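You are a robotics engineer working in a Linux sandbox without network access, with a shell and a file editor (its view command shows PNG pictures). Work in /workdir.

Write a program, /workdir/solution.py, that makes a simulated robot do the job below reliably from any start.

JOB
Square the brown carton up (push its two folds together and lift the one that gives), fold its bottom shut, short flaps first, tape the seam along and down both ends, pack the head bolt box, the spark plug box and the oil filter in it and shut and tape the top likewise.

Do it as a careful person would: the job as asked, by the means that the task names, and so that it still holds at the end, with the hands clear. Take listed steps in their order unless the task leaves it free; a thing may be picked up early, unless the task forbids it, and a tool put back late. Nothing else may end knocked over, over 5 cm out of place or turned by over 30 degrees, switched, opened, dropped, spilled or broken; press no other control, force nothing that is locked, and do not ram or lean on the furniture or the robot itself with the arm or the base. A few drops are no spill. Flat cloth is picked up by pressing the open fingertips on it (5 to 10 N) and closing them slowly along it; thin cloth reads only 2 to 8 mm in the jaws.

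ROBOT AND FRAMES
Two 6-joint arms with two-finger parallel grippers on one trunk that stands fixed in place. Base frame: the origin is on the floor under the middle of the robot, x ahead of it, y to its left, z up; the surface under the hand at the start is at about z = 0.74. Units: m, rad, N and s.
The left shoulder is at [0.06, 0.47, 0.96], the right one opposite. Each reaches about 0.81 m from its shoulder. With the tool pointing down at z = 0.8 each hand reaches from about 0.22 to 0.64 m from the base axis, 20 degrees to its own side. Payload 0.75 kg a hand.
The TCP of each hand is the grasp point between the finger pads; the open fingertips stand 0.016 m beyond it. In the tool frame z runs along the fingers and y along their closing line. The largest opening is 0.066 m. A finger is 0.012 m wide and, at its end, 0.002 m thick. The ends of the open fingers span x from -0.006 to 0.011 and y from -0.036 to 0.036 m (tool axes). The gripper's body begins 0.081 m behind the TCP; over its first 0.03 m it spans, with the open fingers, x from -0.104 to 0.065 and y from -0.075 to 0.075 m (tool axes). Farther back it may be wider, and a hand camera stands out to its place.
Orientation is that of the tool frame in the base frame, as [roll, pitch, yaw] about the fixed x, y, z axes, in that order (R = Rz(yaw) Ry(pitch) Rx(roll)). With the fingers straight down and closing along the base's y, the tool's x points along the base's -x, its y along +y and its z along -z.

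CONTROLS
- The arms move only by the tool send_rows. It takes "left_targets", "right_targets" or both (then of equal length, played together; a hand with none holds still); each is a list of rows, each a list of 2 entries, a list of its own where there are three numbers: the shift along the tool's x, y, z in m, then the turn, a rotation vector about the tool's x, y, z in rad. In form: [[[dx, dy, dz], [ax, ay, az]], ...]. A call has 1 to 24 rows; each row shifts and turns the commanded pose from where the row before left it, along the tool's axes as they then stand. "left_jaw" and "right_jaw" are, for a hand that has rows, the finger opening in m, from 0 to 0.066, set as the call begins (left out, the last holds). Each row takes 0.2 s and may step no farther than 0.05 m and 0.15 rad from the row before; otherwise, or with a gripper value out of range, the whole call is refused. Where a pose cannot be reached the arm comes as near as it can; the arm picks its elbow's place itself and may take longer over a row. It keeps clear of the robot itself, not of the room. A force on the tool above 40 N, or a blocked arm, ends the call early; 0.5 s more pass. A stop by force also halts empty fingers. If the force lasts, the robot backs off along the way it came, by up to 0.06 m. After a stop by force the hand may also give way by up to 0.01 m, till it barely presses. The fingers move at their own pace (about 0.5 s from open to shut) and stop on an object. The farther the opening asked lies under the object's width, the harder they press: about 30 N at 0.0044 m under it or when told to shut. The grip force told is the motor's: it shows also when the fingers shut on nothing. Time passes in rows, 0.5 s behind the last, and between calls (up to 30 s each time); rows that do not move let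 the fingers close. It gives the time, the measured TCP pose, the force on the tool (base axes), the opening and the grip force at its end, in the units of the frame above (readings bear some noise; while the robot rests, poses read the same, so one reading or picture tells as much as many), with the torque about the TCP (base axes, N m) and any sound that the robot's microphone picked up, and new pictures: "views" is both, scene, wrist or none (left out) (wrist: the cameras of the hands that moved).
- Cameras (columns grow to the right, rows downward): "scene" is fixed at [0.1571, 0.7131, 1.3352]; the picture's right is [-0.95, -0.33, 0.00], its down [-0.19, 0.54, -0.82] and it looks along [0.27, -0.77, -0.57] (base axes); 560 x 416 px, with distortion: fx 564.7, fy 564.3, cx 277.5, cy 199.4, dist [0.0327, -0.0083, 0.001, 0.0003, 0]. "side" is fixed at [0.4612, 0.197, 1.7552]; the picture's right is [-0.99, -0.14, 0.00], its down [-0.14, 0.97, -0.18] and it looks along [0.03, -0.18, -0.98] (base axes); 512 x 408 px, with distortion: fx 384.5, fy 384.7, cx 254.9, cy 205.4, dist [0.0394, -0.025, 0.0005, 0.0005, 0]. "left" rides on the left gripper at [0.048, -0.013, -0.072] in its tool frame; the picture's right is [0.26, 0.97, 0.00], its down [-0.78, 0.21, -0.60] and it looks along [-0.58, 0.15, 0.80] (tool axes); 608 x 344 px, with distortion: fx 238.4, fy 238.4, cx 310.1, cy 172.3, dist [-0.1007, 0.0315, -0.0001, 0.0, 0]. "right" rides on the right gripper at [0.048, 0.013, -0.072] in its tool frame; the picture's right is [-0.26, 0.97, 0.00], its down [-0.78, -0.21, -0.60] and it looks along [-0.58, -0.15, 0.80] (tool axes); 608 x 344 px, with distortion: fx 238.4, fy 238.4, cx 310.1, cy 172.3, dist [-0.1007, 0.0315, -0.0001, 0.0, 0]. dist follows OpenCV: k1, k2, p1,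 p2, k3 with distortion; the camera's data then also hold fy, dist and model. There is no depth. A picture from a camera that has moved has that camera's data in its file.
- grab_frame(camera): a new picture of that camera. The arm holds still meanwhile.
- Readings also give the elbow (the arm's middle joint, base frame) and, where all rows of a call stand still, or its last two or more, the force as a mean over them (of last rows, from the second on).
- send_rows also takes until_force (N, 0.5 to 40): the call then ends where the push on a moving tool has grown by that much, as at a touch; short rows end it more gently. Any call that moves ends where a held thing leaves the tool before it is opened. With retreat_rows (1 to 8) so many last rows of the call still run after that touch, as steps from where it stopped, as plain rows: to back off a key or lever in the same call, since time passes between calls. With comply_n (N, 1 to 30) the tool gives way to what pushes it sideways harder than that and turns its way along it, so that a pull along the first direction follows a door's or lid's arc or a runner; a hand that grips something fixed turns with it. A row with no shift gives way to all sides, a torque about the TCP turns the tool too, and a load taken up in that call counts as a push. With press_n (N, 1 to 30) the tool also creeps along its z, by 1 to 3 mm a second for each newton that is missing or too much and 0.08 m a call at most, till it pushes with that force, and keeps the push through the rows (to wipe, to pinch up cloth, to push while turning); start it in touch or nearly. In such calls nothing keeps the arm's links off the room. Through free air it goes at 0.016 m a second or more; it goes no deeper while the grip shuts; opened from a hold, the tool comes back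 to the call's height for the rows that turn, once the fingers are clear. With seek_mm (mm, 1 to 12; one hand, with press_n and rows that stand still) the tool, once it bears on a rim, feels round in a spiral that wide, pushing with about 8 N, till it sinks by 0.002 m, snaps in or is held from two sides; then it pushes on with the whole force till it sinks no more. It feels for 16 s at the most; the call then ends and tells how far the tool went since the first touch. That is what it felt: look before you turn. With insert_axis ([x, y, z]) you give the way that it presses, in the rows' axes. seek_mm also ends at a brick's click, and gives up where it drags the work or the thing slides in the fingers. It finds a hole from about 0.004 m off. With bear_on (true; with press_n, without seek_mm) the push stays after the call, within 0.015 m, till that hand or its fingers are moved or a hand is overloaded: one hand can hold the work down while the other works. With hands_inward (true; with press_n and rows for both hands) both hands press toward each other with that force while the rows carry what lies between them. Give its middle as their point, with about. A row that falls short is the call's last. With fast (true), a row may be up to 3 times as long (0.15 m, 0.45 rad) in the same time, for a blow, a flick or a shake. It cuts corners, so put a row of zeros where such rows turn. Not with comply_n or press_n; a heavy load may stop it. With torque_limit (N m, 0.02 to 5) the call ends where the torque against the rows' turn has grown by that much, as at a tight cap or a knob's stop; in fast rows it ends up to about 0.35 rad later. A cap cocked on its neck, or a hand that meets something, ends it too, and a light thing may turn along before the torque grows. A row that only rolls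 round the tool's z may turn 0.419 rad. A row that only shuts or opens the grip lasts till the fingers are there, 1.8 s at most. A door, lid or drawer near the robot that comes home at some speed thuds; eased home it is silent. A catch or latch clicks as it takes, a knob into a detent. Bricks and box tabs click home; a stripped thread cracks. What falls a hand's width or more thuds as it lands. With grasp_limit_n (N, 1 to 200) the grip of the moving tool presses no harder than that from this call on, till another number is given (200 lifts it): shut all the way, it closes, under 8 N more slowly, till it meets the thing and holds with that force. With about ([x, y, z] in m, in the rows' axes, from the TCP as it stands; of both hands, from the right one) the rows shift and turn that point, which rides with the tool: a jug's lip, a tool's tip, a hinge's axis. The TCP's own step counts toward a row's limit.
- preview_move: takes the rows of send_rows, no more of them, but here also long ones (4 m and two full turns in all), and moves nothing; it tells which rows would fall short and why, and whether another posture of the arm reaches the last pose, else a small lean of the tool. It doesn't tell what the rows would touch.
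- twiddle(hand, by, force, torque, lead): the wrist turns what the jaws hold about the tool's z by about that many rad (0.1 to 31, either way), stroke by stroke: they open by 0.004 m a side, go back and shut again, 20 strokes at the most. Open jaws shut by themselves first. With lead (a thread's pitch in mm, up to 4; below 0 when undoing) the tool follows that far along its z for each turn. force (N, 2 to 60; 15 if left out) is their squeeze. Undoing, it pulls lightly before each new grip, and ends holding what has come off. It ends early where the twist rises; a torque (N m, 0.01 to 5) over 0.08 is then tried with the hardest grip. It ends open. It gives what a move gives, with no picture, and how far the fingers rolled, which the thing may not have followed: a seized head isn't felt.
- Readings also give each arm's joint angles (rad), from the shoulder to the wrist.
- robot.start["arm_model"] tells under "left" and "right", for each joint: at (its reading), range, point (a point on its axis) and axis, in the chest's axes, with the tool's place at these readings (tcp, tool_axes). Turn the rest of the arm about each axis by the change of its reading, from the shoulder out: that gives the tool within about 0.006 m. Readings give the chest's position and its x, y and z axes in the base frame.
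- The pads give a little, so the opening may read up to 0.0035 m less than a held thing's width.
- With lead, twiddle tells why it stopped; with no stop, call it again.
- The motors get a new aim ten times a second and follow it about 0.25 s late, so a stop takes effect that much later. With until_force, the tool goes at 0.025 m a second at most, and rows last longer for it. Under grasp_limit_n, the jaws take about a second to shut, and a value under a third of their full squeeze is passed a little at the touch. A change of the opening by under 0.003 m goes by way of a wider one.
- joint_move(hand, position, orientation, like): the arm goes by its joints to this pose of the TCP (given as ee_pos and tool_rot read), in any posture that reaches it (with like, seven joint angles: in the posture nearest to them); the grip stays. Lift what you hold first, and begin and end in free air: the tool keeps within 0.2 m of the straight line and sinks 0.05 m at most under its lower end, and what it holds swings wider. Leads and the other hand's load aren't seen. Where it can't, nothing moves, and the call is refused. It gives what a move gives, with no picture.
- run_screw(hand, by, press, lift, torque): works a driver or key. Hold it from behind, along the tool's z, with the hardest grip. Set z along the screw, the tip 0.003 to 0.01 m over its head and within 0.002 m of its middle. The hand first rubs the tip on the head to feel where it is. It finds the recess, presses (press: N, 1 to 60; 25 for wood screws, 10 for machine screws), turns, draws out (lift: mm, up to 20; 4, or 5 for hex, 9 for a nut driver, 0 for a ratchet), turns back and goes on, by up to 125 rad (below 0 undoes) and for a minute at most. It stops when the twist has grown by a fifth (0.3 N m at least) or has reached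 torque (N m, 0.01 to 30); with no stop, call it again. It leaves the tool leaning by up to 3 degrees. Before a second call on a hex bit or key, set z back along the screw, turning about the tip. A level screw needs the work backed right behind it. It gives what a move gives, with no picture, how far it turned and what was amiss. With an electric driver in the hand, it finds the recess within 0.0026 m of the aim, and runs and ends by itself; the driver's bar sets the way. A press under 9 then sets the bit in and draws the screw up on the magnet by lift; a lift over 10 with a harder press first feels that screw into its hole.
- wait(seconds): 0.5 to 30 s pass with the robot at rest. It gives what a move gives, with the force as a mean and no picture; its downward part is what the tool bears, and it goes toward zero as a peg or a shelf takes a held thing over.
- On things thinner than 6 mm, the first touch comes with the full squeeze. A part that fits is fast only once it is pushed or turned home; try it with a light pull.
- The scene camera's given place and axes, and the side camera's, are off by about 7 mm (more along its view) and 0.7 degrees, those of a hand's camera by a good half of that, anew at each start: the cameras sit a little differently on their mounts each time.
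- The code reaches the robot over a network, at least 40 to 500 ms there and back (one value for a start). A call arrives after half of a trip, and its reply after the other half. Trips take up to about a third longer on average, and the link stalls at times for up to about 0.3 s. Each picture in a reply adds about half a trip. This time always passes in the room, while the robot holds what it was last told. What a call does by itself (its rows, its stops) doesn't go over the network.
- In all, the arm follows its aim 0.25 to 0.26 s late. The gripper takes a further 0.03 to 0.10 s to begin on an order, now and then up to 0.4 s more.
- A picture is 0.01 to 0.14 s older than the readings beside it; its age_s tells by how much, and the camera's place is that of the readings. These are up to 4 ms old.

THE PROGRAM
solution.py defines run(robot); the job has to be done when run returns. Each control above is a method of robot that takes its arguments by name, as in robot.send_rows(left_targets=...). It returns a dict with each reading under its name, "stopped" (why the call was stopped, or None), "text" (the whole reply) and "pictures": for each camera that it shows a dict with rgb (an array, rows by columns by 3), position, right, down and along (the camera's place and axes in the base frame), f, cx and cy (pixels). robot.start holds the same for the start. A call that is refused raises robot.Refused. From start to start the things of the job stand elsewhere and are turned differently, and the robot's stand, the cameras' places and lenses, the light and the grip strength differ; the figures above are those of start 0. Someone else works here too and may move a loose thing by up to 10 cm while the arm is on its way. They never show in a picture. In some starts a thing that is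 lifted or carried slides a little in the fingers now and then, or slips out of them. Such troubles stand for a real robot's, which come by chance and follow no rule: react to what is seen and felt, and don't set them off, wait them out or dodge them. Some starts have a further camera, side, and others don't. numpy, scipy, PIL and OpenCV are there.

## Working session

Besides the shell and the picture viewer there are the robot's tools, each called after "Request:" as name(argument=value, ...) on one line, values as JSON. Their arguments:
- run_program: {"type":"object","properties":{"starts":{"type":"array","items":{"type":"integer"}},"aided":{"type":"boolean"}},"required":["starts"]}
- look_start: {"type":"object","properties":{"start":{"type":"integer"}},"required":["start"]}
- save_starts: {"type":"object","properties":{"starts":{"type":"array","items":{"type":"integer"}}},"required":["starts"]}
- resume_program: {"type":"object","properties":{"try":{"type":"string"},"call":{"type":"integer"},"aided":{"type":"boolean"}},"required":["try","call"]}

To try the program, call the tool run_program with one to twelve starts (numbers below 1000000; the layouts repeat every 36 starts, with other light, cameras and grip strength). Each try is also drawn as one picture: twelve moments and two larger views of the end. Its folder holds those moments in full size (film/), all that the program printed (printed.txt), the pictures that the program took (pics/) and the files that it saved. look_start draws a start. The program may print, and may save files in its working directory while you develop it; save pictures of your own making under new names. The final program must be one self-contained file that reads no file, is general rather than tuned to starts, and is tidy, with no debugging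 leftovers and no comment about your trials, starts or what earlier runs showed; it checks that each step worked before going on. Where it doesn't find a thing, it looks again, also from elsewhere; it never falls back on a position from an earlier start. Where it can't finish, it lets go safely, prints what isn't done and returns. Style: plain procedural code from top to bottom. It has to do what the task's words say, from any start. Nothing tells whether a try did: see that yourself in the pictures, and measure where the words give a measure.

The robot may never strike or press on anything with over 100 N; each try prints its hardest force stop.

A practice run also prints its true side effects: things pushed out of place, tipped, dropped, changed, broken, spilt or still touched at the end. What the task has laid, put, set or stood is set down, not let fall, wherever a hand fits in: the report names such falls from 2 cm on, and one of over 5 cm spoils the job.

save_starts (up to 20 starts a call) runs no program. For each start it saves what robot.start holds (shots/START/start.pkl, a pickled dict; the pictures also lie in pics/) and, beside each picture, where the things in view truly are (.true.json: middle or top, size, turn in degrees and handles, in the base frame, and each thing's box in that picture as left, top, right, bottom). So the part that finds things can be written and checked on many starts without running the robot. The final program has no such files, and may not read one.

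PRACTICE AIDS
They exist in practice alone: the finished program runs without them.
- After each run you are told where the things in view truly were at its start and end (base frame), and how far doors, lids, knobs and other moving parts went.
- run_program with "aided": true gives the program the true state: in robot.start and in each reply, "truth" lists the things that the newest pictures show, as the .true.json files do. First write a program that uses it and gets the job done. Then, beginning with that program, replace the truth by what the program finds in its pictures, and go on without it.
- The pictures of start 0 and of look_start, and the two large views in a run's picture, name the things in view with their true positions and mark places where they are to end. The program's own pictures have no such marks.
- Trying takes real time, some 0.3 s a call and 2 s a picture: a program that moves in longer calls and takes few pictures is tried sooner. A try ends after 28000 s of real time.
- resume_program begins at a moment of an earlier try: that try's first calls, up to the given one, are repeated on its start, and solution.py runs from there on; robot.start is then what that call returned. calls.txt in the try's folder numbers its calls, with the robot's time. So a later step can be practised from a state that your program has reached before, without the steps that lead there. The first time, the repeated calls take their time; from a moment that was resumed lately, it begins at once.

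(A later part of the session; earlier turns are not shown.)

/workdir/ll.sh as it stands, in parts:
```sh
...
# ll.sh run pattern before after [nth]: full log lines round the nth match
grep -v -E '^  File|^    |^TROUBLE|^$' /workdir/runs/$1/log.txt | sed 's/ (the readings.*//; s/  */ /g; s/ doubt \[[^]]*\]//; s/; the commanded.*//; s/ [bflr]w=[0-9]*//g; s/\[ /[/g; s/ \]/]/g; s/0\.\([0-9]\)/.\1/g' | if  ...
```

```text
truly, parts that move: brown carton left bottom flap turns from 90 (shut) to 0 (open) degrees: 0 at the start, 0 to 157.7 on the way, 89.7 at the end; brown carton left wall turns from 90 (shut) to 0 (open) degrees: 2 at the start, 2 to 135 on the way, 87.5 at the end; brown carton front bottom flap turns from 90 (shut) to 0 (open) degrees: 0 at the start, 0 to 90.5 on the way, 90 at the end; brown carton back bottom flap turns from 90 (shut) to 0 (open) degrees: 0 at the start, 0 to 90.5 on the way, 90 at the end; brown carton left top flap turns from 90 (shut) to 0 (open) degrees: 0 at the start, 0 to 149.5 on the way, 91.5 at the end; brown carton back wall turns from 90 (shut) to 0 (open) degrees: 178 at the start, 45 to 178 on the way, 92.5 at the end; brown carton front top flap turns from 90 (shut) to 0 (open) degrees: 0 at the start, -0.9 to 90.4 on the way, 90.4 at the end; brown carton right bottom flap turns from 90 (shut) to 0 (open) degrees: -0 at the start, -0 to 157.9 on the way, 89.7 at the end
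Trouble: a move was cut short: stopped in row 3 (right hand): the force on the tool passed its limit at 40 N (the readings are from after the stop); the commanded pose is now the measured one
Trouble: a move was cut short: stopped in row 3 (right hand): the force on the tool passed its limit at 40 N (the readings are from after the stop); the commanded pose is now the measured one
Trouble: a move was cut short: stopped in row 4 (right hand): the force on the tool passed its limit at 40 N (the readings are from after the stop); the commanded pose is now the measured one
Trouble: a move was cut short: stopped in row 4 (right hand): the force on the tool passed its limit at 40 N (the readings are from after the stop); the commanded pose is now the measured one
Trouble: a move was cut short: stopped in row 4 (right hand): the force on the tool passed its limit at 40 N (the readings are from after the stop); the commanded pose is now the measured one
Trouble: a move was cut short: stopped in row 4 (right hand): the force on the tool passed its limit at 40 N (the readings are from after the stop); the commanded pose is now the measured one
The carton is packed and taped.

start 43: the program ran to its end; ended at 1526 s after 764 calls; force stops 4, the hardest at 44 N; side effects: none; picture: runs/083_start43/film.png
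truly, at the start (base frame, m): brown carton middle [0.441, -0.108, 0.742], turned -89.0 degrees; head bolt box middle [0.41, 0.253, 0.763], turned 70.0 degrees; brown carton inside top [0.396, -0.109, 0.818], turned -89.0 degrees; spark plug box middle [0.486, 0.226, 0.761], turned 70.0 degrees; oil filter middle [0.56, 0.2, 0.775], turned 70.0 degrees; brown carton left bottom flap middle [0.355, -0.074, 0.748], turned to 0.0 degrees (shut 90.0, open 0.0); brown carton front bottom flap middle [0.352, -0.109, 0.742], turned to 0.0 degrees (shut 90.0, open 0.0); order board middle [0.49, 0.225, 0.749], turned 70.0 degrees; brown carton left wall middle [0.44, -0.073, 0.748], turned to 2.0 degrees (shut 90.0, open 0.0); brown carton back bottom flap middle [0.355, -0.259, 0.751], turned to 0.0 degrees (shut 90.0, open 0.0); brown carton back wall middle [0.444, -0.258, 0.751], turned to 178.0 degrees (shut 90.0, open 0.0); brown carton right bottom flap middle [0.359, -0.294, 0.744], turned to -0.0 degrees (shut 90.0, open 0.0); brown carton left top flap middle [0.525, -0.071, 0.748], turned to 0.0 degrees (shut 90.0, open 0.0); brown carton right wall middle [0.444, -0.293, 0.744], turned to 2.0 degrees (shut 90.0, open 0.0); brown carton front top flap middle [0.53, -0.106, 0.742], turned to 0.0 degrees (shut 90.0, open 0.0); brown carton back top flap middle [0.533, -0.256, 0.751], turned to 0.0 degrees (shut 90.0, open 0.0)
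truly, at the end (base frame, m): brown carton middle [0.445, -0.113, 0.792], turned -46.0 degrees; head bolt box middle [0.425, -0.2, 0.762], turned -137.0 degrees; brown carton inside top [0.39, -0.166, 0.748], turned -46.0 degrees; spark plug box middle [0.347, -0.176, 0.759], turned 135.0 degrees; oil filter middle [0.405, -0.145, 0.77], turned 26.0 degrees; brown carton back top flap middle [0.366, -0.198, 0.843], turned to 90.2 degrees (shut 90.0, open 0.0); brown carton right top flap middle [0.442, -0.222, 0.839], turned to 90.2 degrees (shut 90.0, open 0.0); red tape gun middle [0.456, -0.438, 0.769], turned -8.0 degrees; brown carton back wall middle [0.339, -0.224, 0.792], turned to 92.4 degrees (shut 90.0, open 0.0); brown carton right wall middle [0.47, -0.249, 0.792], turned to 87.6 degrees (shut 90.0, open 0.0); brown carton front top flap middle [0.418, -0.14, 0.843], turned to 90.3 degrees (shut 90.0, open 0.0); brown carton left top flap middle [0.342, -0.115, 0.838], turned to 91.0 degrees (shut 90.0, open 0.0); brown carton back bottom flap middle [0.366, -0.198, 0.742], turned to 90.0 degrees (shut 90.0, open 0.0); order board middle [0.498, 0.22, 0.749], turned 70.0 degrees; brown carton left wall middle [0.314, -0.088, 0.792], turned to 87.6 degrees (shut 90.0, open 0.0); brown carton front bottom flap middle [0.418, -0.14, 0.742], turned to 90.0 degrees (shut 90.0, open 0.0)
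truly, parts that move: brown carton left bottom flap turns from 90 (shut) to 0 (open) degrees: 0 at the start, 0 to 158.1 on the way, 89.7 at the end; brown carton front bottom flap turns from 90 (shut) to 0 (open) degrees: 0 at the start, 0 to 90.5 on the way, 90 at the end; brown carton left wall turns from 90 (shut) to 0 (open) degrees: 2 at the start, 2 to 135 on the way, 87.6 at the end; brown carton back bottom flap turns from 90 (shut) to 0 (open) degrees: 0 at the start, 0 to 90.5 on the way, 90 at the end; brown carton back wall turns from 90 (shut) to 0 (open) degrees: 178 at the start, 45 to 178 on the way, 92.4 at the end; brown carton right bottom flap turns from 90 (shut) to 0 (open) degrees: -0 at the start, -0.1 to 156.9 on the way, 89.7 at the end; brown carton left top flap turns from 90 (shut) to 0 (open) degrees: 0 at the start, 0 to 149.9 on the way, 91 at the end; brown carton right wall turns from 90 (shut) to 0 (open) degrees: 2 at the start, 2 to 135 on the way, 87.6 at the end
Trouble: a move was cut short: stopped in row 1 (left hand): the force on the tool passed its limit at 40 N (the readings are from after the stop); the commanded pose is now the measured one
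Trouble: a move was cut short: stopped in row 1 (left hand): the force on the tool passed its limit at 40 N (the readings are from after the stop); the commanded pose is now the measured one
Trouble: a move was cut short: stopped in row 1 (left hand): the force on the tool passed its limit at 44 N (the readings are from after the stop); the commanded pose is now the measured one
Trouble: a move was cut short: stopped in row 1 (left hand): the force on the tool passed its limit at 42 N (the readings are from after the stop); the commanded pose is now the measured one
Trouble: the carton has been moved
The carton is packed and taped.

start 47: the program ran to its end; ended at 1574 s after 715 calls; force stops 0; side effects: none; picture: runs/083_start47/film.png
truly, at the start (base frame, m): brown carton middle [0.436, -0.161, 0.742], turned -84.0 degrees; head bolt box middle [0.557, 0.197, 0.763], turned -59.0 degrees; brown carton inside top [0.391, -0.166, 0.818], turned -84.0 degrees; spark plug box middle [0.489, 0.156, 0.761], turned -59.0 degrees; oil filter middle [0.421, 0.115, 0.775], turned -59.0 degrees; brown carton left bottom flap middle [0.347, -0.135, 0.748], turned to 0.0 degrees (shut 90.0, open 0.0); brown carton front bottom flap middle [0.347, -0.171, 0.742], turned to 0.0 degrees (shut 90.0, open 0.0); brown carton left wall middle [0.432, -0.126, 0.748], turned to 2.0 degrees (shut 90.0, open 0.0); order board middle [0.484, 0.153, 0.749], turned -59.0 degrees; brown carton back bottom flap middle [0.364, -0.32, 0.751], turned to 0.0 degrees (shut 90.0, open 0.0); brown carton left top flap middle [0.516, -0.116, 0.748], turned to 0.0 degrees (shut 90.0, open 0.0); brown carton back wall middle [0.452, -0.31, 0.751], turned to 178.0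 degrees (shut 90.0, open 0.0); brown carton front top flap middle [0.524, -0.151, 0.742], turned to 0.0 degrees (shut 90.0, open 0.0); brown carton right bottom flap middle [0.372, -0.354, 0.744], turned to -0.0 degrees (shut 90.0, open 0.0); brown carton right wall middle [0.456, -0.345, 0.744], turned to 2.0 degrees (shut 90.0, open 0.0); brown carton back top flap middle [0.541, -0.3, 0.751], turned to 0.0 degrees (shut 90.0, open 0.0)
truly, at the end (base frame, m): brown carton middle [0.455, -0.103, 0.792], turned -45.0 degrees; head bolt box middle [0.432, -0.191, 0.762], turned -135.0 degrees; spark plug box middle [0.359, -0.165, 0.76], turned 135.0 degrees; oil filter middle [0.417, -0.129, 0.772], turned 31.0 degrees; brown carton back top flap middle [0.378, -0.189, 0.843], turned to 90.4 degrees (shut 90.0, open 0.0); brown carton right top flap middle [0.455, -0.213, 0.833], turned to 98.6 degrees (shut 90.0, open 0.0); brown carton back wall middle [0.351, -0.216, 0.792], turned to 92.5 degrees (shut 90.0, open 0.0); brown carton right wall middle [0.482, -0.238, 0.792], turned to 87.5 degrees (shut 90.0, open 0.0); brown carton front top flap middle [0.428, -0.13, 0.843], turned to 90.4 degrees (shut 90.0, open 0.0); red tape gun middle [0.53, -0.553, 0.769], turned 23.0 degrees; brown carton left top flap middle [0.352, -0.106, 0.838], turned to 92.1 degrees (shut 90.0, open 0.0); brown carton back bottom flap middle [0.378, -0.189, 0.742], turned to 90.0 degrees (shut 90.0, open 0.0); brown carton left wall middle [0.324, -0.08, 0.792], turned to 87.5 degrees (shut 90.0, open 0.0); brown carton front bottom flap middle [0.428, -0.13, 0.742], turned to 90.0 degrees (shut 90.0, open 0.0); order board middle [0.485, 0.153, 0.749], turned -59.0 degrees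; brown carton left bottom flap middle [0.352, -0.106, 0.745], turned to 89.7 degrees (shut 90.0, open 0.0)
truly, parts that move: brown carton left bottom flap turns from 90 (shut) to 0 (open) degrees: 0 at the start, 0 to 162.9 on the way, 89.7 at the end; brown carton front bottom flap turns from 90 (shut) to 0 (open) degrees: 0 at the start, 0 to 90.5 on the way, 90 at the end; brown carton left wall turns from 90 (shut) to 0 (open) degrees: 2 at the start, 2 to 135 on the way, 87.5 at the end; brown carton back bottom flap turns from 90 (shut) to 0 (open) degrees: 0 at the start, 0 to 90.6 on the way, 90 at the end; brown carton left top flap turns from 90 (shut) to 0 (open) degrees: 0 at the start, -0.1 to 149.3 on the way, 92.1 at the end; brown carton back wall turns from 90 (shut) to 0 (open) degrees: 178 at the start, 45 to 178 on the way, 92.5 at the end; brown carton front top flap turns from 90 (shut) to 0 (open) degrees: 0 at the start, -1.6 to 90.4 on the way, 90.4 at the end; brown carton right bottom flap turns from 90 (shut) to 0 (open) degrees: -0 at the start, -0 to 163.2 on the way, 89.7 at the end
Trouble: a finger slipped off its fold
The carton is packed and taped.

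start 84: the program ran to its end; ended at 1693 s after 750 calls; force stops 0; side effects: none; picture: runs/083_start84/film.png
truly, at the start (base frame, m): brown carton middle [0.403, -0.202, 0.742], turned -93.0 degrees; head bolt box middle [0.384, 0.08, 0.763], turned 116.0 degrees; brown carton inside top [0.359, -0.199, 0.818], turned -93.0 degrees; spark plug box middle [0.456, 0.115, 0.761], turned 116.0 degrees; oil filter middle [0.527, 0.15, 0.775], turned 116.0 degrees; brown carton left wall middle [0.405, -0.167, 0.748], turned to 2.0 degrees (shut 90.0, open 0.0); brown carton front top flap middle [0.492, -0.207, 0.742], turned to 0.0 degrees (shut 90.0, open 0.0); brown carton left top flap middle [0.49, -0.171, 0.748], turned to 0.0 degrees (shut 90.0, open 0.0); brown carton back wall middle [0.394, -0.351, 0.751], turned to 178.0 degrees (shut 90.0, open 0.0); brown carton back top flap middle [0.483, -0.356, 0.751], turned to 0.0 degrees (shut 90.0, open 0.0); brown carton left bottom flap middle [0.32, -0.162, 0.748], turned to 0.0 degrees (shut 90.0, open 0.0); brown carton front bottom flap middle [0.314, -0.196, 0.742], turned to 0.0 degrees (shut 90.0, open 0.0); order board middle [0.461, 0.118, 0.749], turned 116.0 degrees; brown carton back bottom flap middle [0.306, -0.346, 0.751], turned to 0.0 degrees (shut 90.0, open 0.0); brown carton right wall middle [0.392, -0.387, 0.744], turned to 2.0 degrees (shut 90.0, open 0.0); brown carton right top flap middle [0.477, -0.391, 0.744], turned to -0.0 degrees (shut 90.0, open 0.0)
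truly, at the end (base frame, m): brown carton middle [0.452, -0.112, 0.792], turned -43.0 degrees; head bolt box middle [0.437, -0.2, 0.762], turned 45.0 degrees; brown carton inside top [0.399, -0.168, 0.748], turned -43.0 degrees; spark plug box middle [0.359, -0.182, 0.759], turned 138.0 degrees; oil filter middle [0.409, -0.147, 0.77], turned -161.0 degrees; brown carton back top flap middle [0.377, -0.201, 0.843], turned to 90.2 degrees (shut 90.0, open 0.0); brown carton right top flap middle [0.454, -0.222, 0.839], turned to 90.4 degrees (shut 90.0, open 0.0); brown carton back wall middle [0.351, -0.228, 0.792], turned to 92.4 degrees (shut 90.0, open 0.0); brown carton right wall middle [0.483, -0.247, 0.792], turned to 87.6 degrees (shut 90.0, open 0.0); brown carton front top flap middle [0.425, -0.14, 0.843], turned to 90.4 degrees (shut 90.0, open 0.0); red tape gun middle [0.451, -0.617, 0.769], turned 12.0 degrees; brown carton left top flap middle [0.349, -0.119, 0.836], turned to 94.1 degrees (shut 90.0, open 0.0); brown carton back bottom flap middle [0.377, -0.201, 0.742], turned to 90.0 degrees (shut 90.0, open 0.0); brown carton left wall middle [0.32, -0.094, 0.792], turned to 87.6 degrees (shut 90.0, open 0.0); brown carton front bottom flap middle [0.425, -0.14, 0.742], turned to 90.0 degrees (shut 90.0, open 0.0); brown carton left bottom flap middle [0.349, -0.119, 0.745], turned to 89.7 degrees (shut 90.0, open 0.0)
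truly, parts that move: brown carton left wall turns from 90 (shut) to 0 (open) degrees: 2 at the start, 2 to 135 on the way, 87.6 at the end; brown carton front top flap turns from 90 (shut) to 0 (open) degrees: 0 at the start, -1 to 90.4 on the way, 90.4 at the end; brown carton left top flap turns from 90 (shut) to 0 (open) degrees: 0 at the start, -0.2 to 154.9 on the way, 94.1 at the end; brown carton back wall turns from 90 (shut) to 0 (open) degrees: 178 at the start, 45 to 178 on the way, 92.4 at the end; brown carton back top flap turns from 90 (shut) to 0 (open) degrees: 0 at the start, -113.6 to 90.3 on the way, 90.2 at the end; brown carton left bottom flap turns from 90 (shut) to 0 (open) degrees: 0 at the start, 0 to 156.5 on the way, 89.7 at the end; brown carton front bottom flap turns from 90 (shut) to 0 (open) degrees: 0 at the start, 0 to 90.5 on the way, 90 at the end; brown carton back bottom flap turns from 90 (shut) to 0 (open) degrees: 0 at the start, 0 to 90.5 on the way, 90 at the end
Trouble: a move was cut short: stopped in row 12 (right hand): the held thing left the tool; the commanded pose is now the measured one
The oil filter has slipped out of the fingers.
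The carton is packed and taped.

start 49: the program ran to its end; ended at 1475 s after 740 calls; force stops 0; side effects: none; picture: runs/083_start49/film.png
truly, at the start (base frame, m): brown carton middle [0.418, -0.086, 0.742], turned -90.0 degrees; head bolt box middle [0.497, 0.259, 0.763], turned -94.0 degrees; brown carton inside top [0.373, -0.086, 0.818], turned -90.0 degrees; spark plug box middle [0.417, 0.264, 0.761], turned -94.0 degrees; oil filter middle [0.338, 0.269, 0.775], turned -94.0 degrees; brown carton left bottom flap middle [0.333, -0.051, 0.748], turned to 0.0 degrees (shut 90.0, open 0.0); brown carton front bottom flap middle [0.329, -0.086, 0.742], turned to 0.0 degrees (shut 90.0, open 0.0); brown carton left wall middle [0.418, -0.051, 0.748], turned to 2.0 degrees (shut 90.0, open 0.0); brown carton back bottom flap middle [0.329, -0.236, 0.751], turned to 0.0 degrees (shut 90.0, open 0.0); brown carton back wall middle [0.418, -0.236, 0.751], turned to 178.0 degrees (shut 90.0, open 0.0); brown carton left top flap middle [0.503, -0.051, 0.748], turned to 0.0 degrees (shut 90.0, open 0.0); brown carton right bottom flap middle [0.333, -0.271, 0.744], turned to -0.0 degrees (shut 90.0, open 0.0); brown carton front top flap middle [0.507, -0.086, 0.742], turned to 0.0 degrees (shut 90.0, open 0.0); brown carton right wall middle [0.418, -0.271, 0.744], turned to 2.0 degrees (shut 90.0, open 0.0); brown carton back top flap middle [0.507, -0.236, 0.751], turned to 0.0 degrees (shut 90.0, open 0.0); brown carton right top flap middle [0.503, -0.271, 0.744], turned to -0.0 degrees (shut 90.0, open 0.0)
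truly, at the end (base frame, m): brown carton middle [0.442, -0.114, 0.792], turned -42.0 degrees; head bolt box middle [0.424, -0.199, 0.762], turned -132.0 degrees; brown carton inside top [0.39, -0.171, 0.748], turned -42.0 degrees; spark plug box middle [0.348, -0.182, 0.76], turned 137.0 degrees; brown carton back top flap middle [0.369, -0.204, 0.843], turned to 90.4 degrees (shut 90.0, open 0.0); brown carton right top flap middle [0.447, -0.224, 0.833], turned to 98.5 degrees (shut 90.0, open 0.0); red tape gun middle [0.45, -0.472, 0.769], turned 15.0 degrees; brown carton back wall middle [0.343, -0.232, 0.792], turned to 92.4 degrees (shut 90.0, open 0.0); brown carton right wall middle [0.475, -0.248, 0.792], turned to 87.6 degrees (shut 90.0, open 0.0); brown carton front top flap middle [0.416, -0.142, 0.843], turned to 90.4 degrees (shut 90.0, open 0.0); order board middle [0.412, 0.264, 0.749], turned -94.0 degrees; brown carton left top flap middle [0.339, -0.123, 0.838], turned to 92.1 degrees (shut 90.0, open 0.0); brown carton back bottom flap middle [0.369, -0.204, 0.742], turned to 90.0 degrees (shut 90.0, open 0.0); brown carton left wall middle [0.309, -0.098, 0.792], turned to 87.6 degrees (shut 90.0, open 0.0); brown carton front bottom flap middle [0.416, -0.142, 0.742], turned to 90.0 degrees (shut 90.0, open 0.0); brown carton left bottom flap middle [0.339, -0.123, 0.745], turned to 89.7 degrees (shut 90.0, open 0.0)
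truly, parts that move: brown carton left bottom flap turns from 90 (shut) to 0 (open) degrees: 0 at the start, 0 to 161.3 on the way, 89.7 at the end; brown carton front bottom flap turns from 90 (shut) to 0 (open) degrees: 0 at the start, 0 to 90.5 on the way, 90 at the end; brown carton left wall turns from 90 (shut) to 0 (open) degrees: 2 at the start, 2 to 135 on the way, 87.6 at the end; brown carton back bottom flap turns from 90 (shut) to 0 (open) degrees: 0 at the start, 0 to 90.5 on the way, 90 at the end; brown carton back wall turns from 90 (shut) to 0 (open) degrees: 178 at the start, 45 to 178 on the way, 92.4 at the end; brown carton left top flap turns from 90 (shut) to 0 (open) degrees: 0 at the start, 0 to 149.5 on the way, 92.1 at the end; brown carton right bottom flap turns from 90 (shut) to 0 (open) degrees: -0 at the start, -0 to 163.6 on the way, 89.7 at the end; brown carton front top flap turns from 90 (shut) to 0 (open) degrees: 0 at the start, -2.1 to 90.4 on the way, 90.4 at the end
Trouble: a move was cut short: stopped in row 16 (right hand): the held thing left the tool; the commanded pose is now the measured one
The oil filter has slipped out of the fingers.
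The carton is packed and taped.

start 51: the program ran to its end; ended at 1536 s after 797 calls; force stops 1, the hardest at 40 N; side effects: none; picture: runs/083_start51/film.png
truly, at the start (base frame, m): brown carton middle [0.438, -0.186, 0.742], turned -63.0 degrees; head bolt box middle [0.418, 0.106, 0.763], turned 135.0 degrees; brown carton inside top [0.398, -0.206, 0.818], turned -63.0 degrees; spark plug box middle [0.475, 0.163, 0.761], turned 135.0 degrees; oil filter middle [0.531, 0.218, 0.775], turned 135.0 degrees; brown carton back bottom flap middle [0.426, -0.36, 0.751], turned to 0.0 degrees (shut 90.0, open 0.0); brown carton front bottom flap middle [0.358, -0.226, 0.742], turned to 0.0 degrees (shut 90.0, open 0.0); brown carton left bottom flap middle [0.346, -0.193, 0.748], turned to 0.0 degrees (shut 90.0, open 0.0); brown carton back wall middle [0.506, -0.32, 0.751], turned to 178.0 degrees (shut 90.0, open 0.0); brown carton left wall middle [0.422, -0.155, 0.748], turned to 2.0 degrees (shut 90.0, open 0.0); brown carton right bottom flap middle [0.446, -0.39, 0.744], turned to -0.0 degrees (shut 90.0, open 0.0); brown carton right wall middle [0.522, -0.351, 0.744], turned to 2.0 degrees (shut 90.0, open 0.0); brown carton back top flap middle [0.585, -0.279, 0.751], turned to 0.0 degrees (shut 90.0, open 0.0); brown carton front top flap middle [0.517, -0.146, 0.742], turned to 0.0 degrees (shut 90.0, open 0.0); brown carton left top flap middle [0.497, -0.116, 0.748], turned to 0.0 degrees (shut 90.0, open 0.0); red tape gun middle [0.478, -0.533, 0.769], turned 2.0 degrees
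truly, at the end (base frame, m): brown carton middle [0.469, -0.087, 0.792], turned -43.0 degrees; head bolt box middle [0.452, -0.175, 0.762], turned -134.0 degrees; brown carton inside top [0.417, -0.144, 0.748], turned -43.0 degrees; spark plug box middle [0.377, -0.158, 0.759], turned 137.0 degrees; oil filter middle [0.428, -0.121, 0.77], turned -45.0 degrees; brown carton back top flap middle [0.395, -0.176, 0.843], turned to 90.3 degrees (shut 90.0, open 0.0); brown carton right top flap middle [0.472, -0.197, 0.836], turned to 94.5 degrees (shut 90.0, open 0.0); brown carton back wall middle [0.369, -0.204, 0.792], turned to 92.4 degrees (shut 90.0, open 0.0); red tape gun middle [0.482, -0.536, 0.769], turned 13.0 degrees; brown carton right wall middle [0.501, -0.222, 0.792], turned to 87.6 degrees (shut 90.0, open 0.0); brown carton front top flap middle [0.443, -0.115, 0.843], turned to 90.4 degrees (shut 90.0, open 0.0); brown carton left top flap middle [0.366, -0.095, 0.836], turned to 94.7 degrees (shut 90.0, open 0.0); brown carton back bottom flap middle [0.395, -0.176, 0.742], turned to 90.0 degrees (shut 90.0, open 0.0); brown carton left wall middle [0.337, -0.07, 0.792], turned to 87.6 degrees (shut 90.0, open 0.0); order board middle [0.478, 0.166, 0.749], turned 134.0 degrees; brown carton front bottom flap middle [0.443, -0.115, 0.742], turned to 90.0 degrees (shut 90.0, open 0.0)
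truly, parts that move: brown carton back bottom flap turns from 90 (shut) to 0 (open) degrees: 0 at the start, 0 to 90.6 on the way, 90 at the end; brown carton front bottom flap turns from 90 (shut) to 0 (open) degrees: 0 at the start, 0 to 90.5 on the way, 90 at the end; brown carton left bottom flap turns from 90 (shut) to 0 (open) degrees: 0 at the start, 0 to 162.9 on the way, 89.7 at the end; brown carton back wall turns from 90 (shut) to 0 (open) degrees: 178 at the start, 45 to 178 on the way, 92.4 at the end; brown carton left wall turns from 90 (shut) to 0 (open) degrees: 2 at the start, 2 to 135.1 on the way, 87.6 at the end; brown carton right bottom flap turns from 90 (shut) to 0 (open) degrees: -0 at the start, -0 to 162.4 on the way, 89.7 at the end; brown carton right wall turns from 90 (shut) to 0 (open) degrees: 2 at the start, 2 to 135.1 on the way, 87.6 at the end; brown carton back top flap turns from 90 (shut) to 0 (open) degrees: 0 at the start, -121.1 to 90.4 on the way, 90.3 at the end
Trouble: a move was cut short: stopped in row 4 (left hand): the force on the tool passed its limit at 40 N (the readings are from after the stop); the commanded pose is now the measured one
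Trouble: the head bolt box has been moved
Trouble: the oil filter has been moved
The carton is packed and taped.

start 52: the program ran to its end; ended at 1558 s after 745 calls; force stops 2, the hardest at 41 N; side effects: none; picture: runs/083_start52/film.png
truly, at the start (base frame, m): brown carton middle [0.457, -0.084, 0.742], turned -93.0 degrees; head bolt box middle [0.429, 0.261, 0.763], turned 78.0 degrees; brown carton inside top [0.413, -0.081, 0.818], turned -93.0 degrees; spark plug box middle [0.507, 0.244, 0.761], turned 78.0 degrees; oil filter middle [0.584, 0.227, 0.775], turned 78.0 degrees; brown carton front bottom flap middle [0.368, -0.079, 0.742], turned to 0.0 degrees (shut 90.0, open 0.0); brown carton left bottom flap middle [0.374, -0.044, 0.748], turned to 0.0 degrees (shut 90.0, open 0.0); brown carton back bottom flap middle [0.361, -0.229, 0.751], turned to 0.0 degrees (shut 90.0, open 0.0); brown carton left wall middle [0.459, -0.049, 0.748], turned to 2.0 degrees (shut 90.0, open 0.0); brown carton back wall middle [0.449, -0.233, 0.751], turned to 178.0 degrees (shut 90.0, open 0.0); brown carton left top flap middle [0.544, -0.053, 0.748], turned to 0.0 degrees (shut 90.0, open 0.0); brown carton front top flap middle [0.546, -0.088, 0.742], turned to 0.0 degrees (shut 90.0, open 0.0); brown carton back top flap middle [0.538, -0.238, 0.751], turned to 0.0 degrees (shut 90.0, open 0.0); order board middle [0.512, 0.243, 0.749], turned 78.0 degrees; red tape gun middle [0.495, -0.426, 0.769], turned 20.0 degrees
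truly, at the end (base frame, m): brown carton middle [0.449, -0.122, 0.792], turned -46.0 degrees; head bolt box middle [0.427, -0.205, 0.762], turned -135.0 degrees; spark plug box middle [0.352, -0.187, 0.759], turned 134.0 degrees; oil filter middle [0.41, -0.15, 0.77], turned -60.0 degrees; brown carton back top flap middle [0.37, -0.207, 0.843], turned to 90.4 degrees (shut 90.0, open 0.0); brown carton right top flap middle [0.446, -0.232, 0.833], turned to 98.7 degrees (shut 90.0, open 0.0); brown carton back wall middle [0.343, -0.233, 0.792], turned to 92.4 degrees (shut 90.0, open 0.0); brown carton right wall middle [0.474, -0.258, 0.792], turned to 87.6 degrees (shut 90.0, open 0.0); red tape gun middle [0.495, -0.426, 0.769], turned 20.0 degrees; brown carton front top flap middle [0.422, -0.149, 0.843], turned to 90.5 degrees (shut 90.0, open 0.0); brown carton left top flap middle [0.346, -0.124, 0.835], turned to 96.5 degrees (shut 90.0, open 0.0); brown carton back bottom flap middle [0.37, -0.207, 0.742], turned to 90.0 degrees (shut 90.0, open 0.0); order board middle [0.51, 0.243, 0.749], turned 78.0 degrees; brown carton left wall middle [0.318, -0.097, 0.792], turned to 87.6 degrees (shut 90.0, open 0.0); brown carton front bottom flap middle [0.422, -0.149, 0.742], turned to 90.0 degrees (shut 90.0, open 0.0); brown carton left bottom flap middle [0.346, -0.124, 0.745], turned to 89.7 degrees (shut 90.0, open 0.0)
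truly, parts that move: brown carton front bottom flap turns from 90 (shut) to 0 (open) degrees: 0 at the start, 0 to 90.5 on the way, 90 at the end; brown carton left bottom flap turns from 90 (shut) to 0 (open) degrees: 0 at the start, 0 to 160.5 on the way, 89.7 at the end; brown carton back bottom flap turns from 90 (shut) to 0 (open) degrees: 0 at the start, 0 to 90.6 on the way, 90 at the end; brown carton left wall turns from 90 (shut) to 0 (open) degrees: 2 at the start, 2 to 135 on the way, 87.6 at the end; brown carton back wall turns from 90 (shut) to 0 (open) degrees: 178 at the start, 45 to 178 on the way, 92.4 at the end; brown carton left top flap turns from 90 (shut) to 0 (open) degrees: 0 at the start, 0 to 158.9 on the way, 96.5 at the end; brown carton front top flap turns from 90 (shut) to 0 (open) degrees: 0 at the start, -1.6 to 90.5 on the way, 90.5 at the end; brown carton back top flap turns from 90 (shut) to 0 (open) degrees: 0 at the start, -117.2 to 90.6 on the way, 90.4 at the end
Trouble: a move was cut short: stopped in row 1 (left hand): the force on the tool passed its limit at 41 N (the readings are from after the stop); the commanded pose is now the measured one
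Trouble: a move was cut short: stopped in row 1 (left hand): the force on the tool passed its limit at 40 N (the readings are from after the stop); the commanded pose is now the measured one
The carton is packed and taped.

start 54: the program ran to its end; ended at 1563 s after 698 calls; force stops 0; side effects: none; picture: runs/083_start54/film.png
truly, at the start (base frame, m): brown carton middle [0.435, -0.116, 0.742], turned -106.0 degrees; head bolt box middle [0.428, 0.264, 0.763], turned 80.0 degrees; brown carton inside top [0.392, -0.104, 0.818], turned -106.0 degrees; spark plug box middle [0.507, 0.251, 0.761], turned 80.0 degrees; oil filter middle [0.585, 0.237, 0.775], turned 80.0 degrees; brown carton back bottom flap middle [0.308, -0.235, 0.751], turned to 0.0 degrees (shut 90.0, open 0.0); brown carton front bottom flap middle [0.35, -0.091, 0.742], turned to 0.0 degrees (shut 90.0, open 0.0); order board middle [0.512, 0.25, 0.749], turned 80.0 degrees; brown carton left bottom flap middle [0.363, -0.059, 0.748], turned to 0.0 degrees (shut 90.0, open 0.0); brown carton back wall middle [0.394, -0.26, 0.751], turned to 178.0 degrees (shut 90.0, open 0.0); brown carton left wall middle [0.445, -0.082, 0.748], turned to 2.0 degrees (shut 90.0, open 0.0); brown carton back top flap middle [0.479, -0.285, 0.751], turned to 0.0 degrees (shut 90.0, open 0.0); brown carton left top flap middle [0.527, -0.106, 0.748], turned to 0.0 degrees (shut 90.0, open 0.0); brown carton front top flap middle [0.521, -0.141, 0.742], turned to 0.0 degrees (shut 90.0, open 0.0)
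truly, at the end (base frame, m): brown carton middle [0.436, -0.117, 0.792], turned -42.0 degrees; head bolt box middle [0.421, -0.202, 0.762], turned -133.0 degrees; brown carton inside top [0.384, -0.174, 0.748], turned -42.0 degrees; spark plug box middle [0.345, -0.187, 0.759], turned 137.0 degrees; oil filter middle [0.398, -0.148, 0.77], turned 173.0 degrees; brown carton back top flap middle [0.363, -0.207, 0.843], turned to 90.3 degrees (shut 90.0, open 0.0); brown carton right top flap middle [0.44, -0.227, 0.835], turned to 96.4 degrees (shut 90.0, open 0.0); brown carton back wall middle [0.337, -0.235, 0.792], turned to 92.5 degrees (shut 90.0, open 0.0); red tape gun middle [0.456, -0.481, 0.769], turned -27.0 degrees; brown carton right wall middle [0.469, -0.251, 0.792], turned to 87.5 degrees (shut 90.0, open 0.0); brown carton front top flap middle [0.41, -0.145, 0.843], turned to 90.5 degrees (shut 90.0, open 0.0); brown carton left top flap middle [0.333, -0.125, 0.834], turned to 97.7 degrees (shut 90.0, open 0.0); brown carton back bottom flap middle [0.363, -0.207, 0.742], turned to 90.0 degrees (shut 90.0, open 0.0); order board middle [0.513, 0.249, 0.749], turned 80.0 degrees; brown carton left wall middle [0.304, -0.101, 0.792], turned to 87.5 degrees (shut 90.0, open 0.0); brown carton front bottom flap middle [0.41, -0.145, 0.742], turned to 90.0 degrees (shut 90.0, open 0.0)
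truly, parts that move: brown carton back bottom flap turns from 90 (shut) to 0 (open) degrees: 0 at the start, 0 to 90.6 on the way, 90 at the end; brown carton front bottom flap turns from 90 (shut) to 0 (open) degrees: 0 at the start, 0 to 90.5 on the way, 90 at the end; brown carton left bottom flap turns from 90 (shut) to 0 (open) degrees: 0 at the start, 0 to 157.5 on the way, 89.7 at the end; brown carton back wall turns from 90 (shut) to 0 (open) degrees: 178 at the start, 45 to 178 on the way, 92.5 at the end; brown carton left wall turns from 90 (shut) to 0 (open) degrees: 2 at the start, 2 to 135 on the way, 87.5 at the end; brown carton back top flap turns from 90 (shut) to 0 (open) degrees: 0 at the start, -118.5 to 90.5 on the way, 90.3 at the end; brown carton left top flap turns from 90 (shut) to 0 (open) degrees: 0 at the start, 0 to 162 on the way, 97.7 at the end; brown carton front top flap turns from 90 (shut) to 0 (open) degrees: 0 at the start, -1.8 to 90.5 on the way, 90.5 at the end
The carton is packed and taped.

start 56: the program ran to its end; ended at 1488 s after 711 calls; force stops 0; side effects: none; picture: runs/083_start56/film.png
truly, at the start (base frame, m): brown carton middle [0.466, -0.101, 0.742], turned -110.0 degrees; head bolt box middle [0.568, 0.297, 0.763], turned -68.0 degrees; brown carton inside top [0.424, -0.086, 0.818], turned -110.0 degrees; spark plug box middle [0.494, 0.268, 0.761], turned -68.0 degrees; oil filter middle [0.42, 0.238, 0.775], turned -68.0 degrees; brown carton front bottom flap middle [0.383, -0.071, 0.742], turned to 0.0 degrees (shut 90.0, open 0.0); brown carton left bottom flap middle [0.398, -0.039, 0.748], turned to 0.0 degrees (shut 90.0, open 0.0); brown carton back bottom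 flap middle [0.331, -0.212, 0.751], turned to 0.0 degrees (shut 90.0, open 0.0); order board middle [0.489, 0.266, 0.749], turned -68.0 degrees; brown carton left wall middle [0.478, -0.068, 0.748], turned to 2.0 degrees (shut 90.0, open 0.0); brown carton back wall middle [0.415, -0.242, 0.751], turned to 178.0 degrees (shut 90.0, open 0.0); brown carton left top flap middle [0.558, -0.097, 0.748], turned to 0.0 degrees (shut 90.0, open 0.0); brown carton front top flap middle [0.55, -0.132, 0.742], turned to 0.0 degrees (shut 90.0, open 0.0); brown carton back top flap middle [0.498, -0.273, 0.751], turned to 0.0 degrees (shut 90.0, open 0.0)
truly, at the end (base frame, m): brown carton middle [0.446, -0.114, 0.792], turned -42.0 degrees; head bolt box middle [0.432, -0.199, 0.762], turned 49.0 degrees; brown carton inside top [0.395, -0.171, 0.748], turned -42.0 degrees; spark plug box middle [0.35, -0.18, 0.76], turned 139.0 degrees; oil filter middle [0.409, -0.14, 0.772], turned -152.0 degrees; brown carton back top flap middle [0.374, -0.204, 0.843], turned to 90.3 degrees (shut 90.0, open 0.0); brown carton right top flap middle [0.452, -0.224, 0.834], turned to 97.3 degrees (shut 90.0, open 0.0); brown carton back wall middle [0.349, -0.233, 0.792], turned to 92.4 degrees (shut 90.0, open 0.0); red tape gun middle [0.476, -0.483, 0.769], turned 21.0 degrees; brown carton right wall middle [0.481, -0.248, 0.792], turned to 87.6 degrees (shut 90.0, open 0.0); brown carton front top flap middle [0.421, -0.142, 0.843], turned to 90.4 degrees (shut 90.0, open 0.0); brown carton left top flap middle [0.344, -0.123, 0.838], turned to 91.7 degrees (shut 90.0, open 0.0); brown carton back bottom flap middle [0.374, -0.204, 0.742], turned to 90.0 degrees (shut 90.0, open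 0.0); order board middle [0.489, 0.266, 0.749], turned -68.0 degrees; brown carton left wall middle [0.314, -0.099, 0.792], turned to 87.6 degrees (shut 90.0, open 0.0); brown carton front bottom flap middle [0.421, -0.142, 0.742], turned to 90.0 degrees (shut 90.0, open 0.0)
truly, parts that move: brown carton front bottom flap turns from 90 (shut) to 0 (open) degrees: 0 at the start, 0 to 90.6 on the way, 90 at the end; brown carton left bottom flap turns from 90 (shut) to 0 (open) degrees: 0 at the start, 0 to 162.8 on the way, 89.7 at the end; brown carton back bottom flap turns from 90 (shut) to 0 (open) degrees: 0 at the start, 0 to 90.5 on the way, 90 at the end; brown carton left wall turns from 90 (shut) to 0 (open) degrees: 2 at the start, 2 to 135 on the way, 87.6 at the end; brown carton back wall turns from 90 (shut) to 0 (open) degrees: 178 at the start, 45 to 178 on the way, 92.4 at the end; brown carton left top flap turns from 90 (shut) to 0 (open) degrees: 0 at the start, 0 to 149.4 on the way, 91.7 at the end; brown carton front top flap turns from 90 (shut) to 0 (open) degrees: 0 at the start, -1.3 to 90.4 on the way, 90.4 at the end; brown carton back top flap turns from 90 (shut) to 0 (open) degrees: 0 at the start, -116.4 to 90.5 on the way, 90.3 at the end
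The carton is packed and taped.

start 58: the program ran to its end; ended at 1524 s after 757 calls; force stops 0; side effects: none; picture: runs/083_start58/film.png
truly, at the start (base frame, m): brown carton middle [0.409, -0.076, 0.742], turned -71.0 degrees; head bolt box middle [0.514, 0.28, 0.763], turned -115.0 degrees; brown carton inside top [0.367, -0.09, 0.818], turned -71.0 degrees; spark plug box middle [0.442, 0.314, 0.761], turned -115.0 degrees; oil filter middle [0.37, 0.348, 0.775], turned -115.0 degrees; brown carton left bottom flap middle [0.318, -0.07, 0.748], turned to 0.0 degrees (shut 90.0, open 0.0); brown carton front bottom flap middle [0.325, -0.104, 0.742], turned to 0.0 degrees (shut 90.0, open 0.0); brown carton left wall middle [0.398, -0.043, 0.748], turned to 2.0 degrees (shut 90.0, open 0.0); brown carton left top flap middle [0.479, -0.016, 0.748], turned to 0.0 degrees (shut 90.0, open 0.0); brown carton back bottom flap middle [0.373, -0.247, 0.751], turned to 0.0 degrees (shut 90.0, open 0.0); brown carton front top flap middle [0.493, -0.048, 0.742], turned to 0.0 degrees (shut 90.0, open 0.0); order board middle [0.437, 0.316, 0.749], turned -115.0 degrees; brown carton back wall middle [0.457, -0.218, 0.751], turned to 178.0 degrees (shut 90.0, open 0.0); brown carton right bottom flap middle [0.387, -0.279, 0.744], turned to -0.0 degrees (shut 90.0, open 0.0); brown carton right wall middle [0.468, -0.252, 0.744], turned to 2.0 degrees (shut 90.0, open 0.0); brown carton back top flap middle [0.541, -0.19, 0.751], turned to 0.0 degrees (shut 90.0, open 0.0)
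truly, at the end (base frame, m): brown carton middle [0.447, -0.129, 0.792], turned -44.0 degrees; head bolt box middle [0.424, -0.216, 0.762], turned -134.0 degrees; brown carton inside top [0.394, -0.184, 0.748], turned -44.0 degrees; spark plug box middle [0.349, -0.193, 0.76], turned 136.0 degrees; oil filter middle [0.408, -0.155, 0.772], turned -26.0 degrees; brown carton back top flap middle [0.371, -0.216, 0.843], turned to 90.4 degrees (shut 90.0, open 0.0); brown carton right top flap middle [0.448, -0.238, 0.834], turned to 98.2 degrees (shut 90.0, open 0.0); brown carton back wall middle [0.345, -0.243, 0.792], turned to 92.5 degrees (shut 90.0, open 0.0); brown carton right wall middle [0.476, -0.264, 0.792], turned to 87.5 degrees (shut 90.0, open 0.0); brown carton front top flap middle [0.421, -0.156, 0.843], turned to 90.4 degrees (shut 90.0, open 0.0); order board middle [0.437, 0.316, 0.749], turned -115.0 degrees; red tape gun middle [0.516, -0.43, 0.769], turned -18.0 degrees; brown carton left top flap middle [0.344, -0.133, 0.838], turned to 91.9 degrees (shut 90.0, open 0.0); brown carton back bottom flap middle [0.371, -0.216, 0.742], turned to 90.0 degrees (shut 90.0, open 0.0); brown carton left wall middle [0.316, -0.108, 0.792], turned to 87.5 degrees (shut 90.0, open 0.0); brown carton front bottom flap middle [0.421, -0.156, 0.742], turned to 90.0 degrees (shut 90.0, open 0.0)
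truly, parts that move: brown carton left bottom flap turns from 90 (shut) to 0 (open) degrees: 0 at the start, 0 to 163.4 on the way, 89.7 at the end; brown carton front bottom flap turns from 90 (shut) to 0 (open) degrees: 0 at the start, 0 to 90.6 on the way, 90 at the end; brown carton left wall turns from 90 (shut) to 0 (open) degrees: 2 at the start, 2 to 135 on the way, 87.5 at the end; brown carton left top flap turns from 90 (shut) to 0 (open) degrees: 0 at the start, 0 to 149.4 on the way, 91.9 at the end; brown carton back bottom flap turns from 90 (shut) to 0 (open) degrees: 0 at the start, 0 to 90.6 on the way, 90 at the end; brown carton front top flap turns from 90 (shut) to 0 (open) degrees: 0 at the start, -2.5 to 90.4 on the way, 90.4 at the end; brown carton back wall turns from 90 (shut) to 0 (open) degrees: 178 at the start, 45 to 178 on the way, 92.5 at the end; brown carton right bottom flap turns from 90 (shut) to 0 (open) degrees: -0 at the start, -0.1 to 163.1 on the way, 89.7 at the end
The carton is packed and taped.
```

```bash
cd /workdir; for s in 39 43 51 52; do echo == $s; grep -E 'MARK|stopped in|^    (press|glide|bear_down|roll|feel|settle|set_down|move_part|release|withdraw|carry)|^  File.* in [a-z_]+$' runs/083_start$s/log.txt | grep -v -E 'in (attempt|send|press)$' | sed 's/  File "solution.py", line [0-9]*, in//; s/ r\[[^]]*\]//g; s/(the readings.*//; s/ real .*//' | awk '/MARK/{m=$0;next} {if(m)print m; m=""; print}' | cut -c1-190 | head -34; done; for r in runs/083*; do echo $r $(grep -c '^TAPE' $r/log.txt) $(grep -c 'MARK tape' $r/log.txt); done
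```

```text
== 39
MARK gun9 633
  .671 t1338 r [0.157 0.092 0.935] e[ -90   84 -229] F[  4 -19  -3] g22.9 stopped in row 3 (right hand): the force on the tool passed its limit at 40 N
 shut_and_tape
 tape_seam
 lay_tape
 tape_far_end
 roll
RuntimeError: a move was cut short: stopped in row 3 (right hand): the force on the tool passed its limit at 40 N 
  .676 t1341 r [0.165 0.081 0.906] e[-338  310 -238] F[  2 -14  -5] g21.7 stopped in row 3 (right hand): the force on the tool passed its limit at 40 N
 let_go
 put_gun_back
    glide({'right': roller_poses(stations)}, 0.02)
 glide
    press(ways, step, jaws, **options)
RuntimeError: a move was cut short: stopped in row 3 (right hand): the force on the tool passed its limit at 40 N 
MARK gun9 712
  .750 t1483 r [0.167 0.086 0.94 ] e[ -91   84 -226] F[  2 -16  -5] g22.9 stopped in row 4 (right hand): the force on the tool passed its limit at 40 N
 shut_and_tape
 tape_seam
 lay_tape
 tape_far_end
 roll
RuntimeError: a move was cut short: stopped in row 4 (right hand): the force on the tool passed its limit at 40 N 
  .755 t1487 r [0.178 0.071 0.926] e[-334  309 -219] F[  2 -13  -4] g22.0 stopped in row 4 (right hand): the force on the tool passed its limit at 40 N
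 let_go
 put_gun_back
    glide({'right': roller_poses(stations)}, 0.02)
 glide
    press(ways, step, jaws, **options)
RuntimeError: a move was cut short: stopped in row 4 (right hand): the force on the tool passed its limit at 40 N 
MARK gun9 790
  .829 t1627 r [0.172 0.083 0.938] e[ -91   84 -227] F[  3 -17  -3] g22.9 stopped in row 4 (right hand): the force on the tool passed its limit at 40 N
 shut_and_tape
 tape_seam
== 43
MARK s2 138
  .174 t357 l [ 0.305 -0.08   0.908] e[4 1 2] F[ 3 -6  0] g13.3 r [ 0.474 -0.232  0.917] e[-1  2  6] F[-5 -2  3] g15.5 stopped in row 2 (right hand): the held thing left the tool; the comman
MARK s6 407
  .419 t887 l [0.476 0.221 0.776] e[ 0 -1  5] F[-1 -2  8] g66.0 stopped in row 1 (left hand): the force on the tool passed its limit at 40 N
 pack
    move_part(name, hand, plan)
 move_part
    settle(hand)
 settle
    glide({hand: [aim(hand)] for hand in astray})
 glide
    press(ways, step, jaws, **options)
RuntimeError: a move was cut short: stopped in row 1 (left hand): the force on the tool passed its limit at 40 N 
  .435 t911 l [0.476 0.221 0.776] e[0 0 5] F[-1 -2  8] g66.0 stopped in row 1 (left hand): the force on the tool passed its limit at 40 N
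 pack
    move_part(name, hand, plan)
 move_part
    settle(hand)
 settle
    glide({hand: [aim(hand)] for hand in astray})
 glide
    press(ways, step, jaws, **options)
RuntimeError: a move was cut short: stopped in row 1 (left hand): the force on the tool passed its limit at 40 N 
  .451 t934 l [0.477 0.221 0.776] e[1 1 4] F[-1 -2  6] g66.0 stopped in row 1 (left hand): the force on the tool passed its limit at 44 N
 pack
    move_part(name, hand, plan)
 move_part
    settle(hand)
 settle
    glide({hand: [aim(hand)] for hand in astray})
 glide
    press(ways, step, jaws, **options)
RuntimeError: a move was cut short: stopped in row 1 (left hand): the force on the tool passed its limit at 44 N 
  .470 t960 l [0.476 0.22  0.776] e[-1  0  4] F[ 0 -2  6] g66.0 stopped in row 1 (left hand): the force on the tool passed its limit at 42 N
== 51
MARK s1 129
  .140 t279 l [ 0.323 -0.139  0.844] e[2 3 1] F[1 2 1] g65.7 r [ 0.403 -0.393  0.85 ] e[ 13 -18   3] F[ 2 -1  1] g66.0 stopped in row 4 (left hand): the force on the tool passed its limit at
 stand_up
    carry(plans, end, 85, UPRIGHT, UPRIGHT)
 carry
    press(part_of(plans, 3, 4), 0.004)
RuntimeError: a move was cut short: stopped in row 4 (left hand): the force on the tool passed its limit at 40 N 
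MARK heover 431
 pack
    move_part(name, hand, plan)
 move_part
 check_thing
MARK oiover 584
 pack
    move_part(name, hand, plan)
 move_part
 check_thing
MARK s8 630
  .672 t1273 l [ 0.33  -0.073  0.832] e[-1  3 -2] F[ 3 -6  0] g13.2 r [ 0.497 -0.232  0.834] e[-1 -2 -1] F[-3  0  2] g16.2 stopped in row 3 (right hand): the held thing left the tool; the co
== 52
MARK s2 145
  .183 t378 l [ 0.307 -0.078  0.904] e[ 3  3 -1] F[-2  4  0] g13.8 r [ 0.478 -0.228  0.915] e[ 2  3 11] F[-12  -4   0] g12.7 stopped in row 1 (right hand): the held thing left the tool; the 
MARK s5 368
  .377 t834 l [0.427 0.265 0.769] e[ 0  0 -2] F[12 -6 -7] g65.3 stopped in row 1 (left hand): the force on the tool passed its limit at 41 N
 pack
    move_part(name, hand, plan)
 move_part
    settle(hand)
 settle
    glide({hand: [aim(hand)] for hand in astray})
 glide
    press(ways, step, jaws, **options)
RuntimeError: a move was cut short: stopped in row 1 (left hand): the force on the tool passed its limit at 41 N 
  .391 t856 l [0.426 0.265 0.769] e[ 0 -1 -1] F[11 -6 -7] g65.5 stopped in row 1 (left hand): the force on the tool passed its limit at 40 N
 pack
    move_part(name, hand, plan)
 move_part
    settle(hand)
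 settle
    glide({hand: [aim(hand)] for hand in astray})
 glide
    press(ways, step, jaws, **options)
RuntimeError: a move was cut short: stopped in row 1 (left hand): the force on the tool passed its limit at 40 N 
MARK s8 568
  .623 t1276 l [ 0.309 -0.097  0.839] e[3 2 4] F[-3  8  1] g13.0 r [ 0.466 -0.264  0.836] e[ 1 -2  1] F[4 2 1] g24.8 stopped in row 3 (right hand): the held thing left the tool; the commande
runs/083_start38 4 2
runs/083_start39 4 2
runs/083_start43 4 2
runs/083_start47 4 2
runs/083_start49 4 2
runs/083_start50 4 2
runs/083_start51 4 2
runs/083_start52 4 2
runs/083_start54 4 2
runs/083_start56 4 2
runs/083_start58 7 3
runs/083_start84 4 2
```

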